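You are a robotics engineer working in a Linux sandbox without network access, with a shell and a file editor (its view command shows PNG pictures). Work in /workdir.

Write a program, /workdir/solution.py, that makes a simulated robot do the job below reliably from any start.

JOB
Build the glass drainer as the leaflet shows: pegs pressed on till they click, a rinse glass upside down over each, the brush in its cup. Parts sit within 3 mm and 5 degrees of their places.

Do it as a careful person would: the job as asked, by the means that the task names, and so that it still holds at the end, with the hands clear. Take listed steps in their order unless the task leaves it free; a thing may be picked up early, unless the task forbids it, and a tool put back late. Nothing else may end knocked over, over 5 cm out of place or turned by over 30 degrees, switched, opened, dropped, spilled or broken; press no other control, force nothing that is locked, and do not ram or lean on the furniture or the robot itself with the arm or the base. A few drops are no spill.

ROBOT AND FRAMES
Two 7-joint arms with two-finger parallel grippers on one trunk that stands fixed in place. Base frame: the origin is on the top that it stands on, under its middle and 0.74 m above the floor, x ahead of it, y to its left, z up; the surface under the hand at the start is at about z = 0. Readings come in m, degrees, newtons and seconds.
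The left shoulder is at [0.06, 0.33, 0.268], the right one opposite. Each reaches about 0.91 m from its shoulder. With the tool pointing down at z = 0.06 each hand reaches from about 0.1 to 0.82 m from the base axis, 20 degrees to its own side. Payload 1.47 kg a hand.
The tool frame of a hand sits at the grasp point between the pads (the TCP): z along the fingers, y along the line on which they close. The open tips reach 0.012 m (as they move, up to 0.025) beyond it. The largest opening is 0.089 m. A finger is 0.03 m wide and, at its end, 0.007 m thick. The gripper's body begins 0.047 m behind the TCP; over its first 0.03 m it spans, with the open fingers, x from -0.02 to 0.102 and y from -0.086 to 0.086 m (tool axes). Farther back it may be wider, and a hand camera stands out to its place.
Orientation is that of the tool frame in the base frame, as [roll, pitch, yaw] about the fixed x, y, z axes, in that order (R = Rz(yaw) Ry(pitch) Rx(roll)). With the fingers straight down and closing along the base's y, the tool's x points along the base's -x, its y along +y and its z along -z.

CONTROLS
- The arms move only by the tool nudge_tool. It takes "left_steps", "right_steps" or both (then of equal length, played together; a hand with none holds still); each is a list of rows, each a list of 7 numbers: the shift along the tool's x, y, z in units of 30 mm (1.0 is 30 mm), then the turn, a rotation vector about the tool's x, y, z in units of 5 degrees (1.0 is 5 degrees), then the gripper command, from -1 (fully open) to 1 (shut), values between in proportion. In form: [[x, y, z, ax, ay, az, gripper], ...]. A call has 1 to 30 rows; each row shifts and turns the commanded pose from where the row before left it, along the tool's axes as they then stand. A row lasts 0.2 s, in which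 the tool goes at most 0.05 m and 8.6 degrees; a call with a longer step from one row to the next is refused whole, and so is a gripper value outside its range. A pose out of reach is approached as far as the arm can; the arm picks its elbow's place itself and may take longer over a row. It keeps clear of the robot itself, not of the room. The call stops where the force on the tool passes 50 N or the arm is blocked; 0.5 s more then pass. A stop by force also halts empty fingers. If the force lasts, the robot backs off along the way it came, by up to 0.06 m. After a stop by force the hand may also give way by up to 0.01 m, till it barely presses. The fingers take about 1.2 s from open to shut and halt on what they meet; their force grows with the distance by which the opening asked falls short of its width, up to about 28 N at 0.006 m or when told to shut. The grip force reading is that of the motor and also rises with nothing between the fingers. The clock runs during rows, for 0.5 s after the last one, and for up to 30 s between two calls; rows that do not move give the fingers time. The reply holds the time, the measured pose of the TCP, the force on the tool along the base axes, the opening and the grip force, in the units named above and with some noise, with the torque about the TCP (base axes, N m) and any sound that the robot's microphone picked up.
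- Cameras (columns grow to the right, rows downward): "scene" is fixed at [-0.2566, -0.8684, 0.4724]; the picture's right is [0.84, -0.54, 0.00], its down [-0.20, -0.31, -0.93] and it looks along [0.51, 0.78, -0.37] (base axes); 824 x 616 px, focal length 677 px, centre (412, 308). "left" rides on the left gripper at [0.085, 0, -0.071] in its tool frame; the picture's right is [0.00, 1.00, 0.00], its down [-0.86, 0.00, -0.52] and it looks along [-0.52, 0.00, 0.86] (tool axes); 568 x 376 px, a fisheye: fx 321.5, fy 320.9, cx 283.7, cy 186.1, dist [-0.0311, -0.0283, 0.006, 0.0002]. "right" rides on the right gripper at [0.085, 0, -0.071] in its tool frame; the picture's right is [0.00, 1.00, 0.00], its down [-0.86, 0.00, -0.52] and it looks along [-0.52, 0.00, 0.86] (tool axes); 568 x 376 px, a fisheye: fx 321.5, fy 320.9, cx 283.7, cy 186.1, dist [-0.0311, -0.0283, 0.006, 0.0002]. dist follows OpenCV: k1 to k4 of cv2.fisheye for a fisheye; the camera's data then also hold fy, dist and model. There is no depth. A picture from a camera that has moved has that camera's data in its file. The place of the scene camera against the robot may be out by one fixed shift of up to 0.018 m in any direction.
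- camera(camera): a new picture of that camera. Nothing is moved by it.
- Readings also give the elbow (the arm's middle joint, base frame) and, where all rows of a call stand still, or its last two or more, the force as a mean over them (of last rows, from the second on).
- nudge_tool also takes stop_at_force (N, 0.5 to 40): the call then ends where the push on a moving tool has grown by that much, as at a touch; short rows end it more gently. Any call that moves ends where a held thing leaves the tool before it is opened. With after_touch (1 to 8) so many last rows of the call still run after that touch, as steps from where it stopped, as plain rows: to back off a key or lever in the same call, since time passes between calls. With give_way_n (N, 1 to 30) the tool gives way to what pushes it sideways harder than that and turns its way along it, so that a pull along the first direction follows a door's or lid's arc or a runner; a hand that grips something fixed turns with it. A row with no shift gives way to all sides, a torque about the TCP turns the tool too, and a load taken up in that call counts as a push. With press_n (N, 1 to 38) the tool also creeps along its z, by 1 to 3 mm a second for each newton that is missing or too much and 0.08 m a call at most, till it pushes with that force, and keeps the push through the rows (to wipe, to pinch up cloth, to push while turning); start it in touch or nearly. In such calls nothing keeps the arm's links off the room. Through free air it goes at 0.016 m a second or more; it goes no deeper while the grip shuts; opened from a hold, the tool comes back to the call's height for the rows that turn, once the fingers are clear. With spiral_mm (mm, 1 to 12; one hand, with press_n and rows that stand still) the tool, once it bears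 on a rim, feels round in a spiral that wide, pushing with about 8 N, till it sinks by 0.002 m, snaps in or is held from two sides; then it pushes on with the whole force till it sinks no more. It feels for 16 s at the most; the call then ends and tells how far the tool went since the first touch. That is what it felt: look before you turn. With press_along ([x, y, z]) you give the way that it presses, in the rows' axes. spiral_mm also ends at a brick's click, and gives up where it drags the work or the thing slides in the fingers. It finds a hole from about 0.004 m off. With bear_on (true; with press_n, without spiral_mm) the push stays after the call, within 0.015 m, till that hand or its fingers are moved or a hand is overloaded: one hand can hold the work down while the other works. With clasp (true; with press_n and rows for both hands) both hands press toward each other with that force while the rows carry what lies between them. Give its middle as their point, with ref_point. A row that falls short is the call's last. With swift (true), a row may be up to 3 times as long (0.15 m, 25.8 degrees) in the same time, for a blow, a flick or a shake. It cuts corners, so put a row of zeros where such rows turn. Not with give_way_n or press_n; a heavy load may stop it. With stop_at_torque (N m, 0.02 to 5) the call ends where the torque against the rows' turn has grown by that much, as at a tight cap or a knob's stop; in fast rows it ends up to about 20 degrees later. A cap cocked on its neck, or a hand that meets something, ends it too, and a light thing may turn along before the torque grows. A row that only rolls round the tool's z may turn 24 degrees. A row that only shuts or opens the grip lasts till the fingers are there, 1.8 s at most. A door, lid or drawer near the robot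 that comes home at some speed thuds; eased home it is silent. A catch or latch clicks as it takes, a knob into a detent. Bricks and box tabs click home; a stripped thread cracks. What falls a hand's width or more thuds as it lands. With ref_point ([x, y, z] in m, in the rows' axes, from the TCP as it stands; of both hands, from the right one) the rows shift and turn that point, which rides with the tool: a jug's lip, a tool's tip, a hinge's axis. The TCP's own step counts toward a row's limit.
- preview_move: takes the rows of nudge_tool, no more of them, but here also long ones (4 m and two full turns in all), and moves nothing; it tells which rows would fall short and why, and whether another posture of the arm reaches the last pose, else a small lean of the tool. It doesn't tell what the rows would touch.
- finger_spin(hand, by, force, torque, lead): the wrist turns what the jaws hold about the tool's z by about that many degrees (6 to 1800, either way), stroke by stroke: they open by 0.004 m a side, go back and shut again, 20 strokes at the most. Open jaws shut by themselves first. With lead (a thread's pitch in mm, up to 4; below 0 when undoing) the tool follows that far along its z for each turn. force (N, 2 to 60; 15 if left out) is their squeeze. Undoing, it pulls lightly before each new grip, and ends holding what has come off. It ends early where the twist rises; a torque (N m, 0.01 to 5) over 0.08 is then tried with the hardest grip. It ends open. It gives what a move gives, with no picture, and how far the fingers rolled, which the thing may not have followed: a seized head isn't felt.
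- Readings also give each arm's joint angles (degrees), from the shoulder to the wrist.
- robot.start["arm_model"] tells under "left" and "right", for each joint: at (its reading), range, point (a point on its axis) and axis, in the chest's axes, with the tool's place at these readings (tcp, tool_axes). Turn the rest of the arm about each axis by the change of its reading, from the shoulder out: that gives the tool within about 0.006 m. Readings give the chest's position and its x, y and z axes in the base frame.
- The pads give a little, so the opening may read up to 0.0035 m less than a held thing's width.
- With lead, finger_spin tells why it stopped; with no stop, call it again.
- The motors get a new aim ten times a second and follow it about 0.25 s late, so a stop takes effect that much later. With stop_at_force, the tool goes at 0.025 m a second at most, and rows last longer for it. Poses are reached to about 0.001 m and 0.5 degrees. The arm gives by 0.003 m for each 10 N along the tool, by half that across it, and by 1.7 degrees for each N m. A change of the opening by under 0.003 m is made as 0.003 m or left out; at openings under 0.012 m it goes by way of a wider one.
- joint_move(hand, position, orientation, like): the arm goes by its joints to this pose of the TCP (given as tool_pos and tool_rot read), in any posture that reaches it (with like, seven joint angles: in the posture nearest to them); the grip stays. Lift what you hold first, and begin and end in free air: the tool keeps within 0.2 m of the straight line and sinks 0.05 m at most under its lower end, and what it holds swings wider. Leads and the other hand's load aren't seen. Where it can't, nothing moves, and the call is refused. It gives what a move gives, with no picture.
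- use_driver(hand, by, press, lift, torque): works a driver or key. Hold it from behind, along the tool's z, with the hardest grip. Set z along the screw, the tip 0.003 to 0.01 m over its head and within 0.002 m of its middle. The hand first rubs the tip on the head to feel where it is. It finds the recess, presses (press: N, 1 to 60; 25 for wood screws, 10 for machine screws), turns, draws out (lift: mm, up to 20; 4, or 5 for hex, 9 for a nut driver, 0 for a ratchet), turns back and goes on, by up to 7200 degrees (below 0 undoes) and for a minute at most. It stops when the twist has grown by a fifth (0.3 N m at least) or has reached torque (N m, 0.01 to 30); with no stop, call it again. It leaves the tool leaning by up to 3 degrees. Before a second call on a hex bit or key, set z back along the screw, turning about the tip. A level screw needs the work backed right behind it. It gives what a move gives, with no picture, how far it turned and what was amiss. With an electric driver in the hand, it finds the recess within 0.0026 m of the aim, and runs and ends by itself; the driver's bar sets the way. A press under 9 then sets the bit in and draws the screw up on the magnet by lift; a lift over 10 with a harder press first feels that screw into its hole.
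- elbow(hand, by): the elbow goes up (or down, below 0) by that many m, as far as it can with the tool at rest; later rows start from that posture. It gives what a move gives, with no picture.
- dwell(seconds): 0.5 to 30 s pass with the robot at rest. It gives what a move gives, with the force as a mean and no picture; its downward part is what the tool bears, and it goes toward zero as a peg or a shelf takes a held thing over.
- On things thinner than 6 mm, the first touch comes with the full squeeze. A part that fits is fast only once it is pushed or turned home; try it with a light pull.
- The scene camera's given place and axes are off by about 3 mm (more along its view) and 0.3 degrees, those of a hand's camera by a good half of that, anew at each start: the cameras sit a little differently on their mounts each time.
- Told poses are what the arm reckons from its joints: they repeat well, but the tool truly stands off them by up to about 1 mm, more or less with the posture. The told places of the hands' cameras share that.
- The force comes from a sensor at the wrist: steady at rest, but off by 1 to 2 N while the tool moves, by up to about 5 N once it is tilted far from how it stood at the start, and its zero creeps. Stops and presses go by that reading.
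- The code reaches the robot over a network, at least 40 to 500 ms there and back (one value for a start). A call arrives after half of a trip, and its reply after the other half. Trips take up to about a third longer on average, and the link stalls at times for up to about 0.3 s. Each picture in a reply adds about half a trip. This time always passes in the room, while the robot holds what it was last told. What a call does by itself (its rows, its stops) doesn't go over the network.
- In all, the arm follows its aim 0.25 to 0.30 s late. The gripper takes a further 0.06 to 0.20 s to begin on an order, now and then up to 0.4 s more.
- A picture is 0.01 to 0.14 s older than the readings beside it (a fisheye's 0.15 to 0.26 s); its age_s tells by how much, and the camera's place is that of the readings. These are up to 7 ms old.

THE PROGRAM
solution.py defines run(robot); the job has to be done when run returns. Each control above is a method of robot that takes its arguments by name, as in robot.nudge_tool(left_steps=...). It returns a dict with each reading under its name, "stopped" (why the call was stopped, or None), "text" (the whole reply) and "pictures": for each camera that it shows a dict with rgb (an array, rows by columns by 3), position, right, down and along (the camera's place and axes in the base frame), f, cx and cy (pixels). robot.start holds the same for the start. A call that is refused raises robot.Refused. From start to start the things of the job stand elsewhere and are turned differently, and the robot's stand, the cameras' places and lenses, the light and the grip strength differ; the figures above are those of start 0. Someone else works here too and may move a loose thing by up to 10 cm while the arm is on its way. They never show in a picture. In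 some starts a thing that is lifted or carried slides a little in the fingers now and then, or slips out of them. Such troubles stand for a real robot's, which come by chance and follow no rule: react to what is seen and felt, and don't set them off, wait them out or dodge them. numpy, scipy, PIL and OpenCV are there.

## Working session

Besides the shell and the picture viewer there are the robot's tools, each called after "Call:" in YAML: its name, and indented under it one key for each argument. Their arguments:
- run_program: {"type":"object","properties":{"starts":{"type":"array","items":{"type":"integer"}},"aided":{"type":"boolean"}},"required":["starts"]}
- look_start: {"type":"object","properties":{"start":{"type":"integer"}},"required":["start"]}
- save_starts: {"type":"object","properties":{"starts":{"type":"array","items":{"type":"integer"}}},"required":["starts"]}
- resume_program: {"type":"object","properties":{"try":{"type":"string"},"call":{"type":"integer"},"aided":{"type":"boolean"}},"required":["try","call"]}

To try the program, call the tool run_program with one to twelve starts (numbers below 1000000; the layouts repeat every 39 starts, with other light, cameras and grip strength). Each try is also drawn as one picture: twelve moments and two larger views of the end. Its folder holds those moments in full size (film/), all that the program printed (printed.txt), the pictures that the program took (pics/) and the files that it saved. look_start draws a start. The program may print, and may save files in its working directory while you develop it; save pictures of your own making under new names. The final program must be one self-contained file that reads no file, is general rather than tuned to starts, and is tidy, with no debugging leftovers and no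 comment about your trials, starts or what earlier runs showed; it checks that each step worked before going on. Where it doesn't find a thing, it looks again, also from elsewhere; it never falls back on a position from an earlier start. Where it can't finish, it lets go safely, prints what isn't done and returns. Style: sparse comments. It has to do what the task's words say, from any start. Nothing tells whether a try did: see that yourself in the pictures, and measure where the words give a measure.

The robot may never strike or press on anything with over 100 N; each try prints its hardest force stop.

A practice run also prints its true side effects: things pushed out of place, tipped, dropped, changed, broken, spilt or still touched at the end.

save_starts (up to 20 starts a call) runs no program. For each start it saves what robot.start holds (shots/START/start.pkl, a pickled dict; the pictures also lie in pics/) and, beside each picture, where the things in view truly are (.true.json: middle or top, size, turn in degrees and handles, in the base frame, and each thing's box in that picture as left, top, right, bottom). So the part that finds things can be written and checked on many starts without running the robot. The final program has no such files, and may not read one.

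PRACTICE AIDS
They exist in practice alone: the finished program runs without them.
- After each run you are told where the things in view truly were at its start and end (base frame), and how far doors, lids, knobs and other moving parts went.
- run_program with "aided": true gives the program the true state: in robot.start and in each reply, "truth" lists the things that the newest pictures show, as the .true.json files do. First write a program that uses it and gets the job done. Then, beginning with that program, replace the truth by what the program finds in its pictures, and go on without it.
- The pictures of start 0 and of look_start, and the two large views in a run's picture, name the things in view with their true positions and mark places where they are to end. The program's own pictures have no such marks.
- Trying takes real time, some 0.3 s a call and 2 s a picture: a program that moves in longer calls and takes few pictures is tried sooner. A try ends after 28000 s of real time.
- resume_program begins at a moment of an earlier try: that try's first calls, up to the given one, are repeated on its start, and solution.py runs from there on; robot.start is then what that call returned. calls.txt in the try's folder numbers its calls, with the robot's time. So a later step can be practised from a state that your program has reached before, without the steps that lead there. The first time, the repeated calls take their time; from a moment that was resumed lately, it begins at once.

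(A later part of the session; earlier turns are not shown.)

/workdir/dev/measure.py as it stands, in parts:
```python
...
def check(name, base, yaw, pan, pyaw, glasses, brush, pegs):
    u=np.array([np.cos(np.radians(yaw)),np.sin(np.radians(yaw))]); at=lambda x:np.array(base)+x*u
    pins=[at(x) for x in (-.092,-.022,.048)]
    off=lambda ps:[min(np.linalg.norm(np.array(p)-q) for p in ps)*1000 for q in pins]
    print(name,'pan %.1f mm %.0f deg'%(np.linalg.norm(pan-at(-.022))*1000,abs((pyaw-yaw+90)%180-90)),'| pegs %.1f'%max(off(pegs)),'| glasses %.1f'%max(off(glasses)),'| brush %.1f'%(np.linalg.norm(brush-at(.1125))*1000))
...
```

Call:
run_program:
  starts: [394,395,396,397,399,400,401,402,403,404,405,406]

```text
start 394: the program ran to its end; ended at 969 s after 499 calls; force stops 0; side effects: none; picture: runs/031_start394/film.png
truly, at the start (base frame, m): drip pan middle [0.493, 0.633, 0.009], turned 171.0 degrees; rinse glass middle [0.178, 0.269, 0.036], turned -11.0 degrees; rinse glass middle [0.186, -0.084, 0.036], turned 133.0 degrees; rinse glass middle [0.216, 0.108, 0.036], turned 114.0 degrees; glass brush middle [0.294, -0.078, 0.06], turned -34.0 degrees; drying peg middle [0.295, 0.443, 0.014], turned -85.0 degrees; drying peg middle [0.545, 0.4, 0.014], turned -114.0 degrees; drying peg middle [0.318, 0.323, 0.014], turned 80.0 degrees; glass drainer leaflet middle [0.561, 0.028, 0.133], turned -147.0 degrees; drainer base middle [0.396, 0.241, 0.024], turned -135.0 degrees
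truly, at the end (base frame, m): drip pan middle [0.41, 0.256, 0.031], turned 45.0 degrees; rinse glass middle [0.46, 0.306, 0.062], turned -123.0 degrees; rinse glass middle [0.362, 0.208, 0.062], turned 145.0 degrees; rinse glass middle [0.412, 0.257, 0.062], turned 126.0 degrees; glass brush middle [0.316, 0.162, 0.082], turned 14.0 degrees; drying peg middle [0.461, 0.306, 0.054], turned 173.0 degrees; drying peg middle [0.411, 0.256, 0.054], turned 76.0 degrees; drying peg middle [0.362, 0.207, 0.054], turned -44.0 degrees; drainer base middle [0.396, 0.241, 0.024], turned -135.0 degrees; glass drainer leaflet middle [0.561, 0.028, 0.133], turned -147.0 degrees
The drainer is built.

start 395: the program ran to its end; ended at 928 s after 497 calls; force stops 0; side effects: none; picture: runs/031_start395/film.png
truly, at the start (base frame, m): drip pan middle [0.516, 0.571, 0.009], turned 46.0 degrees; rinse glass middle [0.39, -0.147, 0.036], turned 79.0 degrees; rinse glass middle [0.126, 0.127, 0.036], turned 88.0 degrees; rinse glass middle [0.221, 0.056, 0.036], turned -14.0 degrees; glass brush middle [0.316, -0.059, 0.06], turned -108.0 degrees; drying peg middle [0.658, 0.491, 0.014], turned 42.0 degrees; drying peg middle [0.309, 0.224, 0.014], turned -104.0 degrees; drying peg middle [0.593, 0.341, 0.014], turned -167.0 degrees; drainer base middle [0.396, 0.17, 0.024], turned -135.0 degrees; glass drainer leaflet middle [0.635, 0.079, 0.133], turned -135.0 degrees
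truly, at the end (base frame, m): drip pan middle [0.412, 0.186, 0.031], turned 45.0 degrees; rinse glass middle [0.462, 0.236, 0.062], turned 43.0 degrees; rinse glass middle [0.413, 0.185, 0.062], turned -90.0 degrees; rinse glass middle [0.363, 0.136, 0.062], turned 56.0 degrees; glass brush middle [0.317, 0.091, 0.082], turned -149.0 degrees; drying peg middle [0.362, 0.136, 0.054], turned -128.0 degrees; drying peg middle [0.461, 0.235, 0.054], turned -119.0 degrees; drying peg middle [0.411, 0.185, 0.054], turned -106.0 degrees; drainer base middle [0.396, 0.17, 0.024], turned -135.0 degrees; glass drainer leaflet middle [0.635, 0.079, 0.133], turned -135.0 degrees
The drainer is built.

start 396: the program ran to its end; ended at 1108 s after 497 calls; force stops 0; side effects: none; picture: runs/031_start396/film.png
truly, at the start (base frame, m): drip pan middle [0.03, -0.136, 0.009], turned -132.0 degrees; rinse glass middle [0.755, -0.363, 0.036], turned 27.0 degrees; rinse glass middle [0.628, -0.386, 0.036], turned 7.0 degrees; rinse glass middle [0.324, -0.399, 0.036], turned -81.0 degrees; glass brush middle [0.725, -0.444, 0.06], turned 27.0 degrees; drying peg middle [0.288, 0.076, 0.014], turned 73.0 degrees; drying peg middle [0.219, -0.051, 0.014], turned 178.0 degrees; drying peg middle [0.218, -0.202, 0.014], turned 152.0 degrees; glass drainer leaflet middle [0.595, -0.097, 0.133], turned -47.0 degrees; drainer base middle [0.396, -0.24, 0.024], turned -45.0 degrees
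truly, at the end (base frame, m): drip pan middle [0.38, -0.224, 0.031], turned 135.0 degrees; rinse glass middle [0.331, -0.176, 0.062], turned 81.0 degrees; rinse glass middle [0.381, -0.224, 0.062], turned -150.0 degrees; rinse glass middle [0.431, -0.274, 0.062], turned 82.0 degrees; glass brush middle [0.475, -0.319, 0.082], turned 112.0 degrees; drying peg middle [0.43, -0.274, 0.054], turned 108.0 degrees; drying peg middle [0.331, -0.175, 0.054], turned -120.0 degrees; drying peg middle [0.38, -0.225, 0.054], turned -136.0 degrees; drainer base middle [0.396, -0.24, 0.024], turned -45.0 degrees; glass drainer leaflet middle [0.595, -0.097, 0.133], turned -47.0 degrees
The drainer is built.

start 397: the program ran to its end; ended at 1112 s after 556 calls; force stops 0; side effects: none; picture: runs/031_start397/film.png
truly, at the start (base frame, m): drip pan middle [0.315, 0.507, 0.009], turned 157.0 degrees; rinse glass middle [0.0, 0.194, 0.036], turned -153.0 degrees; rinse glass middle [0.033, -0.204, 0.036], turned 111.0 degrees; rinse glass middle [0.082, -0.092, 0.036], turned 178.0 degrees; glass brush middle [0.118, 0.158, 0.06], turned -170.0 degrees; drying peg middle [0.366, 0.149, 0.014], turned -122.0 degrees; drying peg middle [0.531, 0.379, 0.014], turned 20.0 degrees; drying peg middle [0.15, 0.248, 0.014], turned 77.0 degrees; glass drainer leaflet middle [0.481, 0.064, 0.133], turned -134.0 degrees; drainer base middle [0.254, 0.17, 0.024], turned -135.0 degrees
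truly, at the end (base frame, m): drip pan middle [0.27, 0.184, 0.031], turned 45.0 degrees; rinse glass middle [0.321, 0.235, 0.062], turned 124.0 degrees; rinse glass middle [0.27, 0.185, 0.062], turned 78.0 degrees; rinse glass middle [0.221, 0.136, 0.062], turned -130.0 degrees; glass brush middle [0.175, 0.09, 0.082], turned -102.0 degrees; drying peg middle [0.27, 0.185, 0.054], turned 30.0 degrees; drying peg middle [0.22, 0.136, 0.054], turned 0.0 degrees; drying peg middle [0.319, 0.235, 0.054], turned 46.0 degrees; drainer base middle [0.254, 0.17, 0.024], turned -135.0 degrees; glass drainer leaflet middle [0.481, 0.064, 0.133], turned -134.0 degrees
The drainer is built.

start 399: the program ran to its end; ended at 1236 s after 633 calls; force stops 0; side effects: none; picture: runs/031_start399/film.png
truly, at the start (base frame, m): drip pan middle [0.466, 0.41, 0.009], turned -134.0 degrees; rinse glass middle [0.16, 0.237, 0.036], turned -6.0 degrees; rinse glass middle [0.238, -0.073, 0.036], turned -75.0 degrees; rinse glass middle [0.107, -0.008, 0.036], turned 129.0 degrees; glass brush middle [0.058, 0.108, 0.06], turned -48.0 degrees; drying peg middle [0.547, 0.232, 0.014], turned -149.0 degrees; drying peg middle [0.586, 0.347, 0.014], turned 120.0 degrees; drying peg middle [0.244, 0.412, 0.014], turned 109.0 degrees; glass drainer leaflet middle [0.565, 0.012, 0.133], turned -134.0 degrees; drainer base middle [0.325, 0.17, 0.024], turned -135.0 degrees
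truly, at the end (base frame, m): drip pan middle [0.341, 0.187, 0.031], turned -135.0 degrees; rinse glass middle [0.341, 0.185, 0.062], turned 140.0 degrees; rinse glass middle [0.292, 0.136, 0.062], turned -166.0 degrees; rinse glass middle [0.39, 0.236, 0.062], turned -5.0 degrees; glass brush middle [0.245, 0.09, 0.082], turned -90.0 degrees; drying peg middle [0.341, 0.185, 0.054], turned 46.0 degrees; drying peg middle [0.291, 0.136, 0.054], turned -105.0 degrees; drying peg middle [0.39, 0.235, 0.054], turned -56.0 degrees; drainer base middle [0.325, 0.17, 0.024], turned -135.0 degrees; glass drainer leaflet middle [0.565, 0.012, 0.133], turned -134.0 degrees
The drainer is built.

start 400: the program ran to its end; ended at 923 s after 485 calls; force stops 0; side effects: none; picture: runs/031_start400/film.png
truly, at the start (base frame, m): drip pan middle [0.452, 0.054, 0.009], turned 44.0 degrees; rinse glass middle [0.299, -0.066, 0.036], turned 133.0 degrees; rinse glass middle [0.128, -0.048, 0.036], turned -7.0 degrees; rinse glass middle [0.064, -0.155, 0.036], turned -103.0 degrees; glass brush middle [0.247, 0.259, 0.06], turned -115.0 degrees; drying peg middle [0.495, 0.306, 0.014], turned 134.0 degrees; drying peg middle [0.543, 0.223, 0.014], turned -55.0 degrees; drying peg middle [0.674, 0.35, 0.014], turned -40.0 degrees; glass drainer leaflet middle [0.592, -0.057, 0.133], turned -138.0 degrees; drainer base middle [0.325, 0.099, 0.024], turned -135.0 degrees
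truly, at the end (base frame, m): drip pan middle [0.341, 0.116, 0.031], turned 45.0 degrees; rinse glass middle [0.292, 0.065, 0.062], turned 101.0 degrees; rinse glass middle [0.39, 0.165, 0.062], turned 106.0 degrees; rinse glass middle [0.343, 0.116, 0.062], turned 62.0 degrees; glass brush middle [0.245, 0.02, 0.082], turned 173.0 degrees; drying peg middle [0.291, 0.065, 0.054], turned 0.0 degrees; drying peg middle [0.341, 0.115, 0.054], turned 93.0 degrees; drying peg middle [0.39, 0.164, 0.054], turned 18.0 degrees; drainer base middle [0.325, 0.099, 0.024], turned -135.0 degrees; glass drainer leaflet middle [0.592, -0.057, 0.133], turned -138.0 degrees
The drainer is built.

start 401: the program ran to its end; ended at 809 s after 453 calls; force stops 0; side effects: none; picture: runs/031_start401/film.png
truly, at the start (base frame, m): drip pan middle [0.612, 0.546, 0.009], turned 107.0 degrees; rinse glass middle [0.18, 0.044, 0.036], turned 132.0 degrees; rinse glass middle [0.244, 0.088, 0.036], turned 37.0 degrees; rinse glass middle [0.09, 0.086, 0.036], turned 71.0 degrees; glass brush middle [0.476, 0.093, 0.06], turned -54.0 degrees; drying peg middle [0.385, 0.493, 0.014], turned -162.0 degrees; drying peg middle [0.467, 0.443, 0.014], turned 155.0 degrees; drying peg middle [0.254, 0.309, 0.014], turned -73.0 degrees; drainer base middle [0.396, 0.241, 0.024], turned -135.0 degrees; glass drainer leaflet middle [0.707, 0.088, 0.133], turned -134.0 degrees
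truly, at the end (base frame, m): drip pan middle [0.412, 0.256, 0.031], turned 45.0 degrees; rinse glass middle [0.412, 0.256, 0.062], turned 149.0 degrees; rinse glass middle [0.363, 0.206, 0.062], turned 134.0 degrees; rinse glass middle [0.461, 0.306, 0.062], turned 103.0 degrees; glass brush middle [0.317, 0.161, 0.082], turned -28.0 degrees; drying peg middle [0.461, 0.306, 0.054], turned -90.0 degrees; drying peg middle [0.362, 0.207, 0.054], turned -104.0 degrees; drying peg middle [0.411, 0.256, 0.054], turned 164.0 degrees; drainer base middle [0.396, 0.241, 0.024], turned -135.0 degrees
The drainer is built.

start 402: the program ran to its end; ended at 998 s after 547 calls; force stops 0; side effects: none; picture: runs/031_start402/film.png
truly, at the start (base frame, m): drip pan middle [0.347, 0.527, 0.009], turned -31.0 degrees; rinse glass middle [0.322, 0.301, 0.036], turned 122.0 degrees; rinse glass middle [0.221, 0.404, 0.036], turned 50.0 degrees; rinse glass middle [0.3, 0.011, 0.036], turned 59.0 degrees; glass brush middle [0.125, 0.233, 0.06], turned 126.0 degrees; drying peg middle [0.526, 0.434, 0.014], turned -30.0 degrees; drying peg middle [0.673, 0.38, 0.014], turned 168.0 degrees; drying peg middle [0.24, 0.241, 0.014], turned -114.0 degrees; glass drainer leaflet middle [0.569, 0.004, 0.133], turned -143.0 degrees; drainer base middle [0.396, 0.241, 0.024], turned -135.0 degrees
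truly, at the end (base frame, m): drip pan middle [0.412, 0.257, 0.031], turned 45.0 degrees; rinse glass middle [0.412, 0.255, 0.062], turned 135.0 degrees; rinse glass middle [0.462, 0.305, 0.062], turned 1.0 degrees; rinse glass middle [0.362, 0.206, 0.062], turned -170.0 degrees; glass brush middle [0.316, 0.162, 0.082], turned -166.0 degrees; drying peg middle [0.411, 0.256, 0.054], turned -151.0 degrees; drying peg middle [0.461, 0.306, 0.054], turned -120.0 degrees; drying peg middle [0.362, 0.207, 0.054], turned -43.0 degrees
The drainer is built.

start 403: the program ran to its end; ended at 1011 s after 479 calls; force stops 0; side effects: none; picture: runs/031_start403/film.png
truly, at the start (base frame, m): drip pan middle [0.371, 0.459, 0.009], turned 63.0 degrees; rinse glass middle [0.124, -0.173, 0.036], turned -80.0 degrees; rinse glass middle [0.057, 0.129, 0.036], turned -130.0 degrees; rinse glass middle [0.289, -0.046, 0.036], turned -154.0 degrees; glass brush middle [0.194, -0.035, 0.06], turned -101.0 degrees; drying peg middle [0.417, 0.096, 0.014], turned 97.0 degrees; drying peg middle [0.534, 0.523, 0.014], turned -131.0 degrees; drying peg middle [0.549, 0.356, 0.014], turned 58.0 degrees; glass drainer leaflet middle [0.569, -0.028, 0.133], turned -132.0 degrees; drainer base middle [0.325, 0.17, 0.024], turned -135.0 degrees
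truly, at the end (base frame, m): drip pan middle [0.34, 0.185, 0.031], turned 45.0 degrees; rinse glass middle [0.39, 0.235, 0.062], turned -160.0 degrees; rinse glass middle [0.341, 0.184, 0.062], turned 146.0 degrees; rinse glass middle [0.291, 0.136, 0.062], turned 112.0 degrees; glass brush middle [0.246, 0.09, 0.082], turned -41.0 degrees; drying peg middle [0.39, 0.235, 0.054], turned 45.0 degrees; drying peg middle [0.341, 0.185, 0.054], turned 29.0 degrees; drying peg middle [0.291, 0.136, 0.054], turned 29.0 degrees; drainer base middle [0.325, 0.17, 0.024], turned -135.0 degrees; glass drainer leaflet middle [0.569, -0.028, 0.133], turned -132.0 degrees
The drainer is built.

start 404: the program ran to its end; ended at 1074 s after 561 calls; force stops 0; side effects: none; picture: runs/031_start404/film.png
truly, at the start (base frame, m): drip pan middle [0.384, 0.514, 0.009], turned -5.0 degrees; rinse glass middle [0.218, 0.067, 0.036], turned 53.0 degrees; rinse glass middle [0.351, -0.089, 0.036], turned -99.0 degrees; rinse glass middle [0.467, 0.146, 0.036], turned -142.0 degrees; glass brush middle [0.136, 0.018, 0.06], turned 72.0 degrees; drying peg middle [0.517, 0.424, 0.014], turned 91.0 degrees; drying peg middle [0.69, 0.533, 0.014], turned 151.0 degrees; drying peg middle [0.615, 0.44, 0.014], turned -12.0 degrees; glass drainer leaflet middle [0.642, 0.025, 0.133], turned -135.0 degrees; drainer base middle [0.396, 0.24, 0.024], turned -135.0 degrees
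truly, at the end (base frame, m): drip pan middle [0.412, 0.256, 0.031], turned -135.0 degrees; rinse glass middle [0.412, 0.257, 0.062], turned -81.0 degrees; rinse glass middle [0.363, 0.208, 0.062], turned -169.0 degrees; rinse glass middle [0.461, 0.306, 0.062], turned -148.0 degrees; glass brush middle [0.316, 0.161, 0.082], turned 120.0 degrees; drying peg middle [0.362, 0.207, 0.054], turned -124.0 degrees; drying peg middle [0.411, 0.256, 0.054], turned -101.0 degrees; drying peg middle [0.461, 0.306, 0.054], turned 0.0 degrees; drainer base middle [0.396, 0.24, 0.024], turned -135.0 degrees
The drainer is built.

start 405: the program ran to its end; ended at 810 s after 460 calls; force stops 0; side effects: none; picture: runs/031_start405/film.png
truly, at the start (base frame, m): drip pan middle [0.426, 0.563, 0.009], turned 142.0 degrees; rinse glass middle [0.203, 0.084, 0.036], turned -160.0 degrees; rinse glass middle [0.337, 0.352, 0.036], turned -133.0 degrees; rinse glass middle [0.082, 0.099, 0.036], turned 28.0 degrees; glass brush middle [0.161, -0.034, 0.06], turned -93.0 degrees; drying peg middle [0.589, 0.294, 0.014], turned 150.0 degrees; drying peg middle [0.737, 0.444, 0.014], turned 113.0 degrees; drying peg middle [0.511, 0.172, 0.014], turned 38.0 degrees; glass drainer leaflet middle [0.664, 0.066, 0.133], turned -138.0 degrees; drainer base middle [0.396, 0.241, 0.024], turned -135.0 degrees
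truly, at the end (base frame, m): drip pan middle [0.413, 0.256, 0.031], turned 45.0 degrees; rinse glass middle [0.363, 0.206, 0.062], turned 28.0 degrees; rinse glass middle [0.412, 0.257, 0.062], turned 169.0 degrees; rinse glass middle [0.462, 0.305, 0.062], turned 155.0 degrees; glass brush middle [0.317, 0.161, 0.082], turned -40.0 degrees; drying peg middle [0.461, 0.306, 0.054], turned -44.0 degrees; drying peg middle [0.362, 0.207, 0.054], turned -75.0 degrees; drying peg middle [0.411, 0.256, 0.054], turned -74.0 degrees; drainer base middle [0.396, 0.241, 0.024], turned -135.0 degrees; glass drainer leaflet middle [0.664, 0.066, 0.133], turned -138.0 degrees
The drainer is built.

start 406: the program ran to its end; ended at 1004 s after 537 calls; force stops 0; side effects: none; picture: runs/031_start406/film.png
truly, at the start (base frame, m): drip pan middle [0.305, 0.486, 0.009], turned 54.0 degrees; rinse glass middle [0.213, 0.287, 0.036], turned 4.0 degrees; rinse glass middle [0.105, -0.158, 0.036], turned 173.0 degrees; rinse glass middle [0.266, 0.004, 0.036], turned 134.0 degrees; glass brush middle [0.037, 0.138, 0.06], turned -90.0 degrees; drying peg middle [0.531, 0.391, 0.014], turned -4.0 degrees; drying peg middle [0.348, 0.109, 0.014], turned -60.0 degrees; drying peg middle [0.156, 0.198, 0.014], turned -75.0 degrees; glass drainer leaflet middle [0.533, 0.034, 0.133], turned -128.0 degrees; drainer base middle [0.254, 0.17, 0.024], turned -135.0 degrees
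truly, at the end (base frame, m): drip pan middle [0.269, 0.186, 0.031], turned 45.0 degrees; rinse glass middle [0.319, 0.234, 0.062], turned -113.0 degrees; rinse glass middle [0.268, 0.186, 0.062], turned 156.0 degrees; rinse glass middle [0.219, 0.136, 0.062], turned -125.0 degrees; glass brush middle [0.174, 0.09, 0.082], turned -165.0 degrees; drying peg middle [0.22, 0.136, 0.054], turned 5.0 degrees; drying peg middle [0.319, 0.235, 0.054], turned 41.0 degrees; drying peg middle [0.27, 0.186, 0.054], turned 169.0 degrees; drainer base middle [0.254, 0.17, 0.024], turned -135.0 degrees; glass drainer leaflet middle [0.533, 0.034, 0.133], turned -128.0 degrees
The drainer is built.
```

```bash
cd /workdir/dev && python3 - <<'E'
from measure import check
check(394,(.396,.241),-135,(.41,.256),45,[(.46,.306),(.362,.208),(.412,.257)],(.316,.162),[(.461,.306),(.411,.256),(.362,.207)])
check(395,(.396,.17),-135,(.412,.186),45,[(.462,.236),(.413,.185),(.363,.136)],(.317,.091),[(.362,.136),(.461,.235),(.411,.185)])
check(396,(.396,-.24),-45,(.38,-.224),135,[(.331,-.176),(.381,-.224),(.431,-.274)],(.475,-.319),[(.43,-.274),(.331,-.175),(.38,-.225)])
check(397,(.254,.17),-135,(.27,.184),45,[(.321,.235),(.27,.185),(.221,.136)],(.175,.09),[(.27,.185),(.22,.136),(.319,.235)])
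check(399,(.325,.17),-135,(.341,.187),-135,[(.341,.185),(.292,.136),(.39,.236)],(.245,.09),[(.341,.185),(.291,.136),(.39,.235)])
check(400,(.325,.099),-135,(.341,.116),45,[(.292,.065),(.39,.165),(.343,.116)],(.245,.02),[(.291,.065),(.341,.115),(.39,.164)])
check(401,(.396,.241),-135,(.412,.256),45,[(.412,.256),(.363,.206),(.461,.306)],(.317,.161),[(.461,.306),(.362,.207),(.411,.256)])
check(402,(.396,.241),-135,(.412,.257),45,[(.412,.255),(.462,.305),(.362,.206)],(.316,.162),[(.411,.256),(.461,.306),(.362,.207)])
check(403,(.325,.17),-135,(.34,.185),45,[(.39,.235),(.341,.184),(.291,.136)],(.246,.09),[(.39,.235),(.341,.185),(.291,.136)])
check(404,(.396,.24),-135,(.412,.256),-135,[(.412,.257),(.363,.208),(.461,.306)],(.316,.161),[(.362,.207),(.411,.256),(.461,.306)])
check(405,(.396,.241),-135,(.413,.256),45,[(.363,.206),(.412,.257),(.462,.305)],(.317,.161),[(.461,.306),(.362,.207),(.411,.256)])
check(406,(.254,.17),-135,(.269,.186),45,[(.319,.234),(.268,.186),(.219,.136)],(.174,.09),[(.22,.136),(.319,.235),(.27,.186)])
E
```

```text
394 pan 1.7 mm 0 deg | pegs 0.8 | glasses 1.1 | brush 0.7
395 pan 0.6 mm 0 deg | pegs 0.8 | glasses 1.5 | brush 0.8
396 pan 0.6 mm 0 deg | pegs 0.7 | glasses 1.1 | brush 0.8
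397 pan 1.6 mm 0 deg | pegs 0.7 | glasses 1.9 | brush 0.7
399 pan 1.5 mm 0 deg | pegs 0.7 | glasses 0.9 | brush 0.6
400 pan 1.5 mm 0 deg | pegs 0.6 | glasses 2.8 | brush 0.7
401 pan 0.7 mm 0 deg | pegs 0.8 | glasses 1.4 | brush 0.7
402 pan 0.6 mm 0 deg | pegs 0.8 | glasses 1.6 | brush 0.7
403 pan 0.8 mm 0 deg | pegs 0.7 | glasses 1.6 | brush 0.7
404 pan 0.6 mm 0 deg | pegs 0.9 | glasses 2.2 | brush 0.7
405 pan 1.5 mm 0 deg | pegs 0.8 | glasses 1.4 | brush 0.7
406 pan 0.7 mm 0 deg | pegs 0.6 | glasses 1.6 | brush 0.6
```

View /workdir/runs/031_start399/film.png

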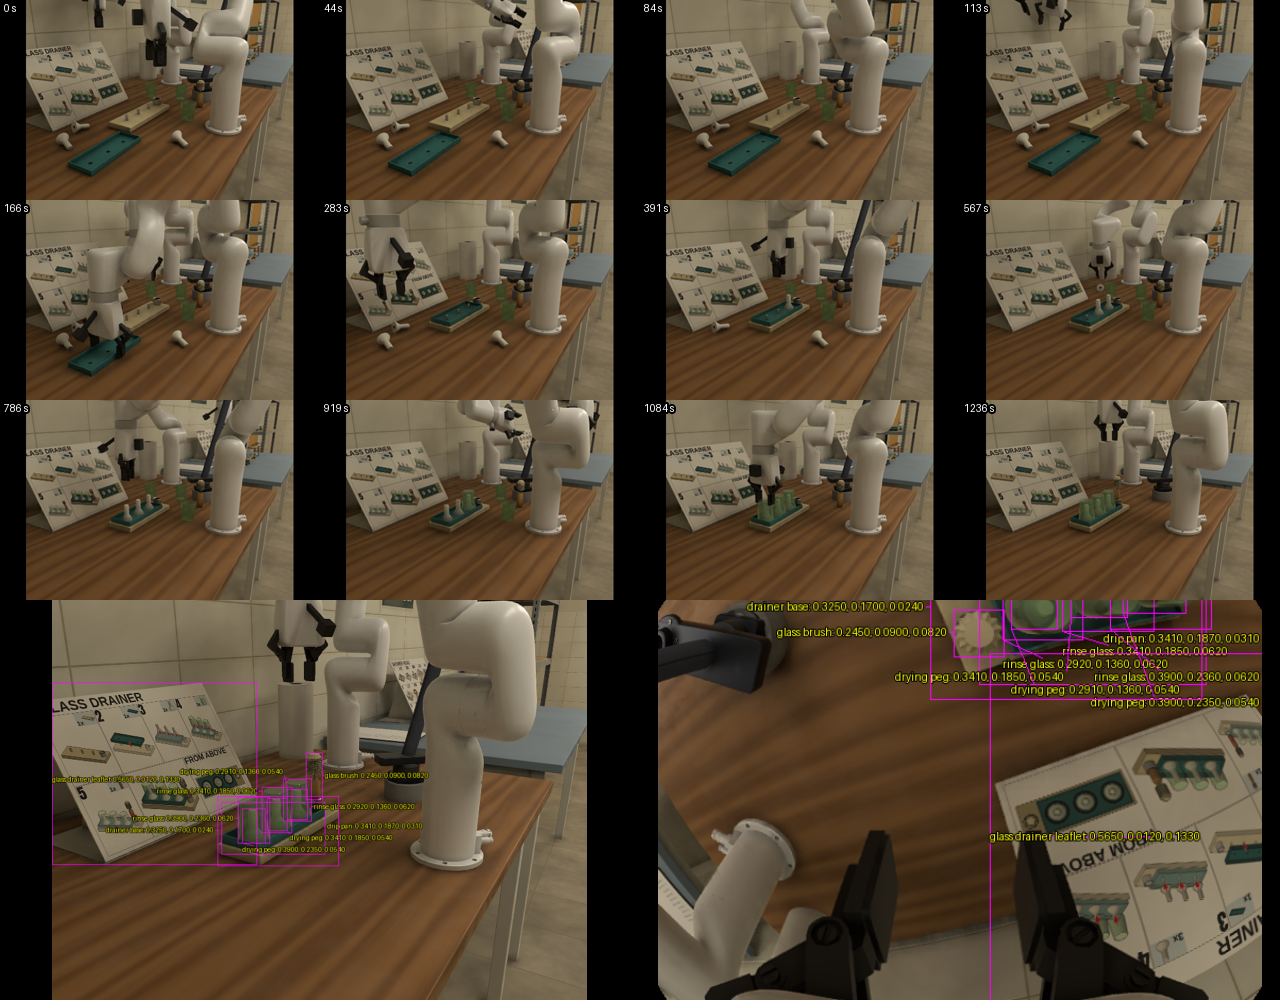

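```bash
cd /workdir && ls runs/031_start399/film runs/031_start400 | head -40; ls src; sed -n 1689,2131p solution.py
```

```text
runs/031_start399/film:
00_0s.png
01_44s.png
02_84s.png
03_113s.png
04_166s.png
05_283s.png
06_391s.png
07_567s.png
08_786s.png
09_919s.png
10_1084s.png
11_1236s.png

runs/031_start400:
calls.txt
film
film.png
pics
printed.txt
solution.py
10_math.py
20_kin.py
30_parts.py
40_space.py
50_plan.py
55_ways.py
60_view.py
65_body.py
70_fit.py
75_sight.py
80_job.py
# ---------------------------------------------------------------- looking

VANTAGES = np.array([turn(2, bearing) @ turn(0, slant) @ DOWN @ turn(2, roll)
                     for slant in (8, 25, 42) for bearing in range(0, 360, 30) for roll in range(0, 360, 45)])
WIDE = (24, 14, 8, 4, 3)
OFF_PLACE = 0.0027


class Sight:
    def __init__(self, body):
        self.body, self.world, self.finder = body, body.world, Finder(body.world)

    def touched(self):
        self.finder.views, self.finder.disturbed = [], True

    def snap(self, hand, picture=None):
        view = self.body.view(hand, picture or self.body.picture(hand))
        self.finder.digest(view)
        return view

    def look(self, target, distance, hands=HANDS, unlike=()):
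        """A picture of the target from the easiest place that differs from the given views, or None."""
        body, found = self.body, []
        cameras = np.concatenate([pose(target) @ VANTAGES @ pose(-distance * s * Z) @ turn(0, -6) for s in (1, 1.35)])
        T, eyes = cameras @ inv(MOUNT), cameras[:, :3, 3]
        costs = 2 * (1 + T[:, 2, 2]) + np.repeat([0, 0.5], len(VANTAGES)) + 15 * np.maximum(0, 0.15 - T[:, 0, 3])
        for view in unlike:
            costs += 4 * np.exp(30 * (unit(eyes - target) @ unit(view.eye - target) - 1))
        tall = Solids(FIXTURES + self.world.all("leaflet"))
        costs += 6 * (tall.distance(np.linspace(target + 0.02 * Z, eyes, 14)[1:]).min(0) < 0.015)
        for hand in hands:
            space = body.space(hand, alone=True)
            found += [(r.cost, hand, r) for r in reaches(space, T, 0 * Z, costs, body.joints(hand), 2)]
        for _, hand, reach in sorted(found, key=lambda f: f[0]):
            try:
                body.travel(hand, reach.q)
            except Mishap:
                continue
            return self.snap(hand)
        return None

    def explore(self, near=None):
        """Looks again and again where the bench is least known, and yields after each picture."""
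        world, tried = self.world, np.zeros(CELLS.shape[:2])
        weight = 1 if near is None else 1 + 6 * np.exp(-norm((CELLS - near)[..., :2], axis=2) / 0.15)
        for _ in range(24):
            need = world.unexplored() * 0.4 ** tried
            coarse, fine = (cv2.GaussianBlur(need, (0, 0), sigma) for sigma in (8, 3))
            need = coarse * weight * (coarse > 0.14)
            if not need.any() and world.missing():
                need = fine * weight * (fine > 0.1)
            if not need.any():
                return
            target = CELLS.reshape(-1, 3)[need.argmax()]
            tried += norm(CELLS - target, axis=2) < (0.17 if coarse.max() > 0.14 else 0.1)
            if self.look(target, 0.46, unlike=[view for view in self.finder.views if view.shows(target)]):
                yield

    def begin(self):
        body = self.body
        for hand in HANDS:
            self.snap(hand, body.robot.start["pictures"][hand])
        for hand in HANDS:
            T = body.pose(hand)
            body.slide(hand, pose(max(0.0, 0.36 - T[2, 3]) * Z) @ T)
            self.snap(hand)
        self.finder.calibrate()
        for _ in self.explore():
            self.finder.calibrate()
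        views = []
        for hand in HANDS:
            for base in self.world.all("base"):
                views += filter(None, [self.look(base.middle, 0.24, [hand], views)])
                self.finder.calibrate()

    def search(self, near=None):
        """Looks over the bench afresh until nothing is missing, first near the given place."""
        self.touched()
        self.world.clear[:] = 0
        for _ in self.explore(near):
            if not self.world.missing():
                break

    def study(self, part):
        """Looks at a part from several sides and keeps the pose that all those views bear out best."""
        world, views, found = self.world, [], []
        self.touched()
        for _ in range(3):
            views += filter(None, [self.look(part.middle, 0.25, unlike=views)])
        for view in [None, *views]:
            if view:
                self.finder.discover(view)
            found += [t for t in world.all(part.kind) if t.seat is None and norm(t.middle - part.middle) < 0.04]
            world.things = [thing for thing in world.things if thing not in found]
        if found:
            world.things.append(max(found, key=self.finder.worth))
            world.things[-1].sure = True
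        world.update()

    def confirm(self, hand, thing):
        self.snap(hand)
        if self.finder.evidences.get(thing, 0) < 0 or thing not in self.world.things:
            self.world.things = [t for t in self.world.things if t is not thing]
            self.body.loss = thing.middle
            self.body.fail(hand, f"does not find the {thing.kind} where it was")

    def check_hold(self, hand):
        """Sees how the part sits in the fingers now; returns the view of all else."""
        body, hold, picture = self.body, self.body.holds[hand], self.body.picture(hand)
        view, tool, thing = body.view(hand, picture, mask_load=False), body.pose(hand), hold.thing
        best, seen = 0.5, hold.G
        for reaches in ((6, 4, 3), WIDE):
            thing.T = tool @ inv(hold.G)
            fit([Group([thing], tool, IN_HAND)], [view], self.world.things, reaches)
            match = agreement([view], [thing], self.world.things) or 0
            if match > best:
                best, seen = match + 0.1, inv(thing.T) @ tool
        # A small shift is as likely the camera's error as a slide.
        shift = norm(load_balls(thing.kind, seen) - body.load(hand), axis=1).max()
        hold.G = inv(between(inv(hold.G), inv(seen), np.interp(shift, (0.002, 0.004), (0.5, 1))))
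        return body.view(hand, picture)

    def fit_assembly(self, views, play, reaches):
        """Fits the base with all that is on it, last by what has no play on it; returns the agreement."""
        assembly, things = self.world.assembly, self.world.things
        firm = [thing for thing in assembly if thing.kind in ("base", "peg")]
        fit([Group(assembly, play=play)], views, things, reaches)
        fit([Group(assembly, play=ON_BENCH / 10, guides=firm)], views, things, (4, 3, 3))
        return agreement(views, assembly, things)

    def check_base(self, view):
        """Refines the base's place by a view from above a seat."""
        for play, reaches in ((ON_BENCH / (20, 20, 1, 1, 1, 50), (4, 3)), (ON_BENCH, WIDE)):
            match = self.fit_assembly([view], play, reaches)
            if match is None or match > 0.5:
                return
        raise Mishap("the base is not where it was")

    def check_parts(self, views):
        """Strikes out what is not on the base. A glass off its place or a part fallen onto a seat counts as loose."""
        world, things = self.world, self.world.things

        def fills(part):
            return [filled for shown, filled in (filling(view, part, things) for view in views) if shown > 0.35]

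        def found(part):
            fit([Group([part], play=ON_BENCH / 2)], views, things)
            return (agreement(views, [part], things) or 0) > 0.6 and min(fills(part), default=0) > 0.6

        for kind, seat in world.open_seats():
            part = Thing(kind, pose(PEG_TRAVEL * (kind == "peg") * Z) @ world.base.T @ SEATS[kind][seat])
            unknown = kind in world.missing() and all(norm(t.middle - part.middle) > 0.03 for t in world.all(kind))
            if unknown and found(part):
                part.sure = False
                things.append(part)
        for part in world.assembly[1:]:
            seated = part.T
            if len(fills(part)) > 1 and max(fills(part)) < 0.25:
                things.remove(part)
            elif part.kind == "glass" and found(part) and gap(part.T, seated)[0] > OFF_PLACE:
                part.seat = None
            else:
                part.T = seated

    def inspect(self, near=None):
        """Finds the base anew in close views and checks what is on it."""
        world = self.world
        self.touched()
        for _ in range(3):
            views = []
            for _ in range(2):
                for base in world.all("base"):
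                    target = base.middle if near is None else (base.middle + near.middle) / 2
                    views += filter(None, [self.look(target, 0.25, unlike=views)])
            if not world.all("base"):
                break
            if views and (self.fit_assembly(views, ON_BENCH, WIDE) or 0) > 0.5:
                return self.check_parts(views)
            view = self.look(world.base.middle, 0.4)
            if view and world.all("base"):
                self.finder.relocate(view, world.assembly)
        raise Mishap("the base is not where it was")


# ---------------------------------------------------------------- the job

PATIENCE = 12
AIMS = 0.002 * np.array([0 * X, X, -X, Y, -Y])


class Job:
    def __init__(self, robot):
        self.body = Body(robot)
        self.world, self.planner = self.body.world, Planner(self.body.world)
        self.sight, self.base_touched = Sight(self.body), False

    def fits(self, hand, T, planned, opening, skip):
        """Whether a corrected pose is still near the planned one, with room for the hand."""
        distance, angle = gap(T, planned)
        room = Space(self.world, hand, opening, skip=skip).hand_room(T[None])[0]
        return distance < 0.015 and angle < 12 and room > 0.001

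    def clasp(self, hand, thing, G, width):
        body = self.body
        self.sight.touched()
        body.fingers(hand, 0.0)
        if abs(body.opening(hand) + 0.0015 - width) > 0.005:
            raise Mishap(f"the {hand} fingers did not close on the {thing.kind}")
        body.holds[hand] = Hold(thing, G, width)

    def take(self, way):
        body, thing, hand, grip = self.body, way.thing, way.hand, way.grip
        planned, back = thing.T, way.pick.hover[:3, 3] - way.pick.T[:3, 3]
        body.fingers(hand, grip.opening)
        body.travel(hand, way.pick.q_hover, way.pick.q)
        for start, end in ((1, 0.55), (0.55, 0)):
            self.sight.confirm(hand, thing)
            T = thing.T @ inv(planned) @ way.pick.T
            if not self.fits(hand, T, way.pick.T, grip.opening, [thing, *self.planner.under(thing.kind, thing.T)]):
                raise Mishap(f"the {thing.kind} cannot be taken as planned")
            body.exits[hand] = pose(back) @ T
            if not end:
                self.world.things.remove(thing)
                body.loss = thing.middle
            body.move(hand, pose(start * back) @ T, pose(end * back) @ T, stop_at_force=6)
        self.clasp(hand, thing, grip.T, grip.width)
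        lifted = move_balls(body.exits[hand][None], body.load(hand))[0]
        under_trunk = (FIXED.distance(lifted[:, :3]) - lifted[:, 3]).min() < 0.01
        body.move(hand, pose(0.015 * Z) @ T, pose(0.025 * Z) @ T if under_trunk else body.exits[hand])
        body.exits[hand] = None

    def height(self, hand, T):
        return self.body.pose(hand)[2, 3] - T[2, 3]

    def lower(self, hand, T):
        """Lowers a held part toward the tool pose T until it bears."""
        body = self.body
        body.exits[hand] = pose(self.height(hand, T) * Z) @ T
        self.sight.touched()
        body.move(hand, body.exits[hand])
        for height, pace, force in ((0.032, 0.01, 4), (0.004, 0.01, 4), (-0.004, 0.001, 3)):
            if body.slide(hand, pose(height * Z) @ T, pace=pace, stop_at_force=force):
                break

    def insert(self, hand, T, clicks):
        """Lowers a held part onto its seat and presses where it has to; returns whether it is home."""
        body, snaps = self.body, self.body.snaps
        presses = [dict(press_n=30, spiral_mm=4), dict(press_n=38, spiral_mm=4)]
        if not clicks:
            presses = [dict(press_n=7), dict(press_n=8, spiral_mm=4)]
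        self.lower(hand, T)
        if self.height(hand, T) > 0.032:
            raise Mishap("something is in the way on the base")
        for press, proud in zip(presses, (0.003, 0.006)):
            if body.snaps == snaps if clicks else self.height(hand, T) > proud:
                rows = [np.eye(4)] * (3 if "spiral_mm" in press else 15)
                body.nudge(hand, rows, press_along=(-T[2, :3]).tolist(), **press)
        body.exits[hand][:2, 3] = body.pose(hand)[:2, 3]
        if clicks:
            return body.snaps > snaps or self.height(hand, T) < 0.001
        return self.height(hand, T) < 0.006

    def let_go(self, hand):
        hold, self.body.holds[hand] = self.body.holds[hand], None
        self.body.fingers(hand, release_opening(hold.width))

    def release(self, hand, T, seat=None):
        thing = self.body.holds[hand].thing
        thing.T, thing.seat = T, seat
        self.world.things.append(thing)
        self.let_go(hand)
        self.body.withdraw(hand)

    def set_down(self, hand, put, T):
        """Sets a held part down on the bench by a reach that leaves it at the pose T."""
        body, hold = self.body, self.body.holds[hand]
        part = put.T @ inv(hold.G)
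        body.travel(hand, put.q_hover, put.q)
        self.sight.finder.digest(self.sight.check_hold(hand))
        if not self.fits(hand, part @ hold.G, put.T, release_opening(hold.width), []):
            raise Mishap(f"the {hold.thing.kind} cannot be set down as planned")
        self.lower(hand, part @ hold.G)
        if self.height(hand, part @ hold.G) > 0.012 and not hold.bumped:
            hold.bumped = True
            body.fail(hand, f"met something under the {hold.thing.kind}")
        self.release(hand, T)
        body.loss = hold.thing.middle
        self.sight.snap(hand)

    def hand_over(self, giver, grip):
        body, taker, hold = self.body, other(giver), self.body.holds[giver]
        meetings = self.planner.meetings(hold.thing, giver, hold.G, hold.width, grip)
        if not meetings:
            raise Mishap("the hands find no place to meet")
        give, take = meetings[0]
        G = hold.G @ inv(give.T) @ take.T
        body.travel(giver, give.q)
        body.fingers(taker, grip.opening)
        body.travel(taker, take.q_hover, take.q)
        self.sight.check_hold(giver)
        T = body.pose(giver) @ inv(hold.G) @ G
        distance, angle = gap(T, take.T)
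        if distance > 0.015 or angle > 15:
            raise Mishap(f"the {hold.thing.kind} has slid too far to be handed over")
        body.exits[taker] = T @ inv(take.T) @ take.hover
        body.move(taker, body.exits[taker], T, stop_at_force=6)
        self.clasp(taker, hold.thing, G, grip.width)
        body.exits[taker], body.exits[giver] = None, give.hover
        self.let_go(giver)
        body.withdraw(giver)

    def seat(self, hand, seat):
        body, world, hold = self.body, self.world, self.body.holds[hand]
        thing, kind = hold.thing, hold.thing.kind
        near = body.joints(hand)
        puts = world.all("base") and self.planner.placings(thing, hand, hold.G, hold.width, seat, near=near)
        if not puts:
            raise Mishap(f"the {hand} hand cannot bring the {kind} to its place")
        put = puts[0]
        place = inv(world.base.T) @ put.T @ inv(hold.G)
        body.travel(hand, put.q_hover, put.q)
        self.base_touched = True
        for aim in AIMS:
            self.sight.check_base(self.sight.check_hold(hand))
            T = world.base.T @ pose(aim) @ place @ hold.G
            under = self.planner.under(kind, world.base.T @ place)
            if not self.fits(hand, T, put.T, release_opening(hold.width), under):
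                raise Mishap(f"the {kind} cannot be put on as planned")
            if self.insert(hand, T, clicks=kind == "peg"):
                break
            body.withdraw(hand)
        else:
            raise Mishap(f"the {kind} did not go home")
        self.release(hand, world.base.T @ place, seat)
        body.loss = thing.middle
        self.sight.inspect(thing)
        self.base_touched = False

    def advance(self, kind, seat):
        """Brings one part to its seat, or one stop nearer to it."""
        if "base" in self.world.missing() or all(thing.seat is not None for thing in self.world.all(kind)):
            self.sight.search()
        for thing in list(self.world.things):
            if not thing.sure and thing in self.world.things:
                self.sight.study(thing)
        way = self.world.all("base") and self.planner.choose(kind, seat)
        if not way:
            self.world.refused.clear()
            self.world.things = [thing for thing in self.world.things if thing.kind != kind or thing.seat is not None]
            raise Mishap(f"no {kind} was found that can be brought to the base")
        self.take(way)
        if way.stop:
            return self.set_down(way.hand, *way.stop)
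        if way.second:
            self.hand_over(way.hand, way.second)
        self.seat(other(way.hand) if way.second else way.hand, seat)

    def put_away(self, hand):
        hold, near = self.body.holds[hand], self.body.joints(hand)
        stops = [stop for rest in RESTS[hold.thing.kind]
                 for stop in self.planner.stops(hold.thing, hand, hold.G, hold.width, rest, near=near, count=2)]
        if not stops:
            raise Mishap(f"there is no room to set the {hold.thing.kind} down")
        self.set_down(hand, *min(stops, key=lambda stop: stop[0].cost))

    def free_hands(self):
        body = self.body
        for hand in HANDS:
            if not body.holds[hand] and body.asked[hand] == 0:
                body.fingers(hand, release_opening(body.opening(hand)))
            body.withdraw(hand)
        for hand in HANDS:
            if body.holds[hand]:
                self.put_away(hand)

    def recover(self):
        body = self.body
        self.free_hands()
        self.sight.touched()
        if body.loss is not None and self.world.missing():
            self.sight.look(body.loss * (1, 1, 0), 0.3)
        if self.world.all("base") and (self.base_touched or self.world.missing()):
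            self.sight.inspect()
            self.base_touched = False
        if self.world.missing():
            self.sight.search(body.loss)

    def build(self):
        """Fills the seats in order; returns the last mishap if it has to give up."""
        failures, trouble, fewest = 0, None, len(self.world.open_seats())
        while (self.world.open_seats() or trouble) and failures < PATIENCE:
            try:
                if trouble:
                    self.recover()
                trouble = None
                for kind, seat in self.world.open_seats()[:1]:
                    self.advance(kind, seat)
                failures += 0.25
            except Mishap as mishap:
                failures, trouble = failures + 1, mishap
            if len(self.world.open_seats()) < fewest:
                failures, fewest = 0, len(self.world.open_seats())
                self.world.refused.clear()
        return trouble

    def let_down(self, hand):
        """Lowers a held part straight down until it bears, and leaves it there."""
        body = self.body
        body.exits[hand] = T = body.pose(hand)
        body.slide(hand, pose(-T[2, 3] * Z) @ T, pace=0.015, stop_at_force=4)
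        if body.holds[hand]:
            self.let_go(hand)
        body.withdraw(hand)

    def stand_clear(self):
        body = self.body
        for _ in range(3):
            with suppress(Mishap):
                self.free_hands()
        for hand in HANDS:
            with suppress(Mishap):
                if body.holds[hand]:
                    self.let_down(hand)
                parts = np.array([(*thing.middle, 0.06) for thing in self.world.assembly]).reshape(-1, 4)
                if ball_gaps(body.balls(hand), parts).min(initial=1) < 0.08:
                    body.park(hand, parts, parts)

    def work(self):
        try:
            self.sight.begin()
            trouble = self.build()
        except Exception as error:
            trouble = repr(error)
        self.stand_clear()
        if self.world.open_seats():
            left = ", ".join(f"{kind} {KIT[kind] - seat}" for kind, seat in self.world.open_seats())
            print(f"Not done: {left} ({trouble or 'it would not stay in place'})")
        else:
            print(f"The drainer is built, but not checked: {trouble}" if trouble else "The drainer is built.")


def run(robot):
    Job(robot).work()
```

```bash
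cd /workdir && sed -n 195,342p solution.py
```

```text
# ---------------------------------------------------------------- the kit (m; origins at the foot's middle)

BASE_TOP, PAN_FLOOR, PAN_X = 0.022, 0.0035, -0.022
PINS = (-0.092, -0.022, 0.048)
CUP_X, CUP_TOP = 0.1125, 0.048
PEG_TRAVEL = 0.014
LEAFLET = pose([0, -0.02, 0.1325]) @ turn(0, 60)


def box(x, y, z0, z1, bevel=0.0):
    corners = np.array(list(itertools.product((-1, 1), repeat=3)))
    halves = np.array([x, y, (z1 - z0) / 2]) - bevel * (1 - np.eye(3))
    return np.unique((corners * halves[:, None]).reshape(-1, 3), axis=0) + (z0 + z1) / 2 * Z


def lathe(*profile, x=0.0):
    a = np.linspace(0, 2 * np.pi, 32, endpoint=False)
    return np.concatenate([np.stack([x + r * np.cos(a), r * np.sin(a), z + 0 * a], 1) for z, r in profile])


class Piece:
    """A convex piece of a thing as the cameras see it, or a hole in it."""

    def __init__(self, colour, points, hole=False):
        hull = ConvexHull(points)
        self.colour, self.points, self.hole = colour, points, hole
        self.centre = points.mean(0)
        self.radius = norm(points - self.centre, axis=1).max()
        self.planes = hull.equations
        face, corner = np.nonzero(hull.neighbors > np.arange(len(hull.neighbors))[:, None])
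        self.faces = np.array([face, hull.neighbors[face, corner]])
        self.edges = points[[hull.simplices[face, (corner + i) % 3] for i in (1, 2)]]
        ends = np.cumsum(norm(self.edges[0] - self.edges[1], axis=1))
        a, b = self.edges[:, np.searchsorted(ends, np.linspace(0, ends[-1], 32))]
        share = np.resize([0, 0.5, 1, 0.25, 0, 1, 0.75], (32, 1))
        self.inner = self.centre + 0.86 * (a + share * (b - a) - self.centre)

    def outline(self, eye, spacing):
        """Points of the outline seen from the eye, and the way out at each."""
        facing = self.planes[:, :3] @ eye + self.planes[:, 3] > 0
        a, b = self.edges[:, facing[self.faces[0]] != facing[self.faces[1]]]
        lengths = norm(np.cross(b - a, unit(a - eye)), axis=1)
        ends = np.cumsum(lengths)
        at = np.arange(0.5 * spacing, lengths.sum(), spacing)
        k = np.searchsorted(ends, at)
        points = b[k] + (a - b)[k] * ((ends[k] - at) / lengths[k])[:, None]
        out = unit(np.cross((b - a)[k], points - eye))
        return points, out * np.sign(((points - self.centre) * out).sum(1))[:, None] * (-1 if self.hole else 1)

    def met(self, eye, rays):
        """At what multiple of each ray from the eye the piece is met; infinite where it is missed."""
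        at = np.full(len(rays), np.inf)
        near = norm(np.cross(unit(rays), self.centre - eye), axis=1) < self.radius
        slope = rays[near] @ self.planes[:, :3].T + 1e-12
        t = -(self.planes[:, :3] @ eye + self.planes[:, 3]) / slope
        enter, leave = np.where(slope < 0, t, 0).max(1), np.where(slope > 0, t, np.inf).min(1)
        at[near] = np.where(enter < leave, enter, np.inf)
        return at


SHAPES = {
    "base": [Piece("cream", box(0.136, 0.0483, 0.003, BASE_TOP, 0.0012)),
             Piece("pale", lathe((BASE_TOP, 0.0175), (CUP_TOP, 0.0175), x=CUP_X))],
    "pan": [Piece("teal", box(0.108, 0.0422, 0, 0.017))]
           + [Piece("teal", lathe((PAN_FLOOR - 0.0004, 0.0056), (PAN_FLOOR, 0.0056), x=x - PAN_X), hole=True)
              for x in PINS],
    "peg": [Piece("pale", lathe((0, 0.02), (0.003, 0.0202), (0.021, 0.009))),
            Piece("pale", lathe((0.021, 0.0089), (0.052, 0.0086), (0.055, 0.007), (0.056, 0.005)))],
    "glass": [Piece("green", lathe((0, 0.022), (0.002, 0.0238), (0.0723, 0.0284)))],
    "brush": [Piece("pale", lathe((0.072, 0.012), (0.078, 0.016), (0.112, 0.016), (0.120, 0.010))),
              Piece("tan", lathe((0, 0.011), (0.004, 0.0125), (0.062, 0.0128)))],
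    "leaflet": [Piece("solid", apply(LEAFLET, box(0.21, 0.153, -0.002, 0.002))),
                Piece("solid", box(0.21, 0.096, 0, 0.003))],
}

# Solids that the arms keep off: pose, half sizes, and the radius added round the z axis.
SOLIDS = {
    "base": [(pose([0, 0, 0.011]), (0.136, 0.048, 0.011), 0), (pose([CUP_X, 0, 0.03]), (0, 0, 0.018), 0.018)]
            + [(pose([x, 0, 0.03]), (0, 0, 0.018), 0.005) for x in PINS],
    "pan": [(pose([0, 0, -0.001]), (0.108, 0.042, 0), 0)]
           + [(pose([0, y, 0.0085]), (0.108, 0.001, 0.0085), 0) for y in (-0.041, 0.041)]
           + [(pose([x, 0, 0.0085]), (0.001, 0.042, 0.0085), 0) for x in (-0.107, 0.107)],
    "peg": [(pose([0, 0, 0.008]), (0, 0, 0.008), 0.0195), (pose([0, 0, 0.036]), (0, 0, 0.02), 0.009)],
    "glass": [(pose([0, 0, 0.015]), (0, 0, 0.015), 0.0255), (pose([0, 0, 0.051]), (0, 0, 0.021), 0.0285)],
    "brush": [(pose([0, 0, 0.06]), (0, 0, 0.06), 0.016)],
    "leaflet": [(LEAFLET, (0.212, 0.155, 0.005), 0), (pose([0, 0.05, 0.08]), (0.21, 0.05, 0.08), 0),
                (pose([0, 0, 0.002]), (0.21, 0.096, 0.002), 0)],
    "trunk": [(pose([0, 0, 0.045]), (0, 0, 0.045), 0.052), (pose([-0.015, 0, 0.105]), (0.1, 0.035, 0.02), 0),
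              (pose([-0.086, 0, 0.44]) @ turn(1, -14.3), (0, 0, 0.36), 0.026),
              (pose([-0.125, 0, 0.825]), (0.05, 0.04, 0.085), 0.055)],
    "pedestal": [(pose([0, 0, 0.08]), (0, 0, 0.08), 0.049), (pose([0, 0, 0.005]), (0, 0, 0.005), 0.064),
                 (pose([-0.07, 0, 0.035]), (0.04, 0.028, 0.022), 0)],
}

# Balls (x, y, z, radius) that stand for a thing while it is carried.
BALLS = {
    "pan": np.array([(x, y, 0.0085, 0.013) for x in np.linspace(-0.099, 0.099, 7) for y in (-0.033, 0, 0.033)]),
    "peg": np.array([(0, 0, 0.006, 0.02), (0, 0, 0.03, 0.011), (0, 0, 0.048, 0.011)]),
    "glass": np.array([(0, 0, 0.014, 0.027), (0, 0, 0.036, 0.028), (0, 0, 0.06, 0.031)]),
    "brush": np.array([(0, 0, z, 0.017) for z in np.linspace(0.008, 0.11, 6)]),
}
MIDDLE = {"base": 0.009, "pan": 0.0085, "peg": 0.028, "glass": 0.036, "brush": 0.06, "leaflet": 0.13}

# The ways in which a thing can rest on the bench, as its lean in degrees.
RESTS = {"base": (0,), "leaflet": (0,), "pan": (0,), "peg": (102.5, 0), "glass": (0, 180, 86), "brush": (0, 88)}

# Where the parts go, in the base's frame and in the leaflet's order.
SEATS = {
    "pan": [pose([PAN_X, 0, BASE_TOP])],
    "peg": [pose([x, 0, BASE_TOP + PAN_FLOOR]) for x in PINS],
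    "glass": [pose([x, 0, BASE_TOP + PAN_FLOOR + 0.072]) @ DOWN for x in PINS],
    "brush": [pose([CUP_X, 0, BASE_TOP])],
}
KIT = {"leaflet": 1, "base": 1, **{kind: len(seats) for kind, seats in SEATS.items()}}


def lowest(kind, T):
    return np.min([(T[..., 2, :3] @ piece.points.T).min(-1) for piece in SHAPES[kind]], 0) + T[..., 2, 3]


def resting(kind, tilt, xy=(0, 0), yaw=0.0):
    """Pose of a thing that rests on the bench with its middle over xy."""
    T = turn(2, yaw) @ turn(1, tilt) @ pose([0, 0, -MIDDLE[kind]])
    return pose([xy[0], xy[1], -lowest(kind, T) if tilt else MIDDLE[kind]]) @ T


class Thing:
    def __init__(self, kind, T):
        self.kind, self.T, self.seat, self.sure = kind, T, None, True

    @property
    def middle(self):
        return apply(self.T, MIDDLE[self.kind] * Z)

    @property
    def rest(self):
        return min(RESTS[self.kind], key=lambda tilt: abs(tilt - lean(self.T)) * (0.4 if tilt % 180 else 1))

    @property
    def propped(self):
        """Whether it leans or lies on something other than the bench."""
        return abs(lean(self.T) - self.rest) > 1 or lowest(self.kind, self.T) > 0.004

    @property
    def has_heading(self):
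        return self.kind in ("leaflet", "base", "pan") or 1 < lean(self.T) < 179
```

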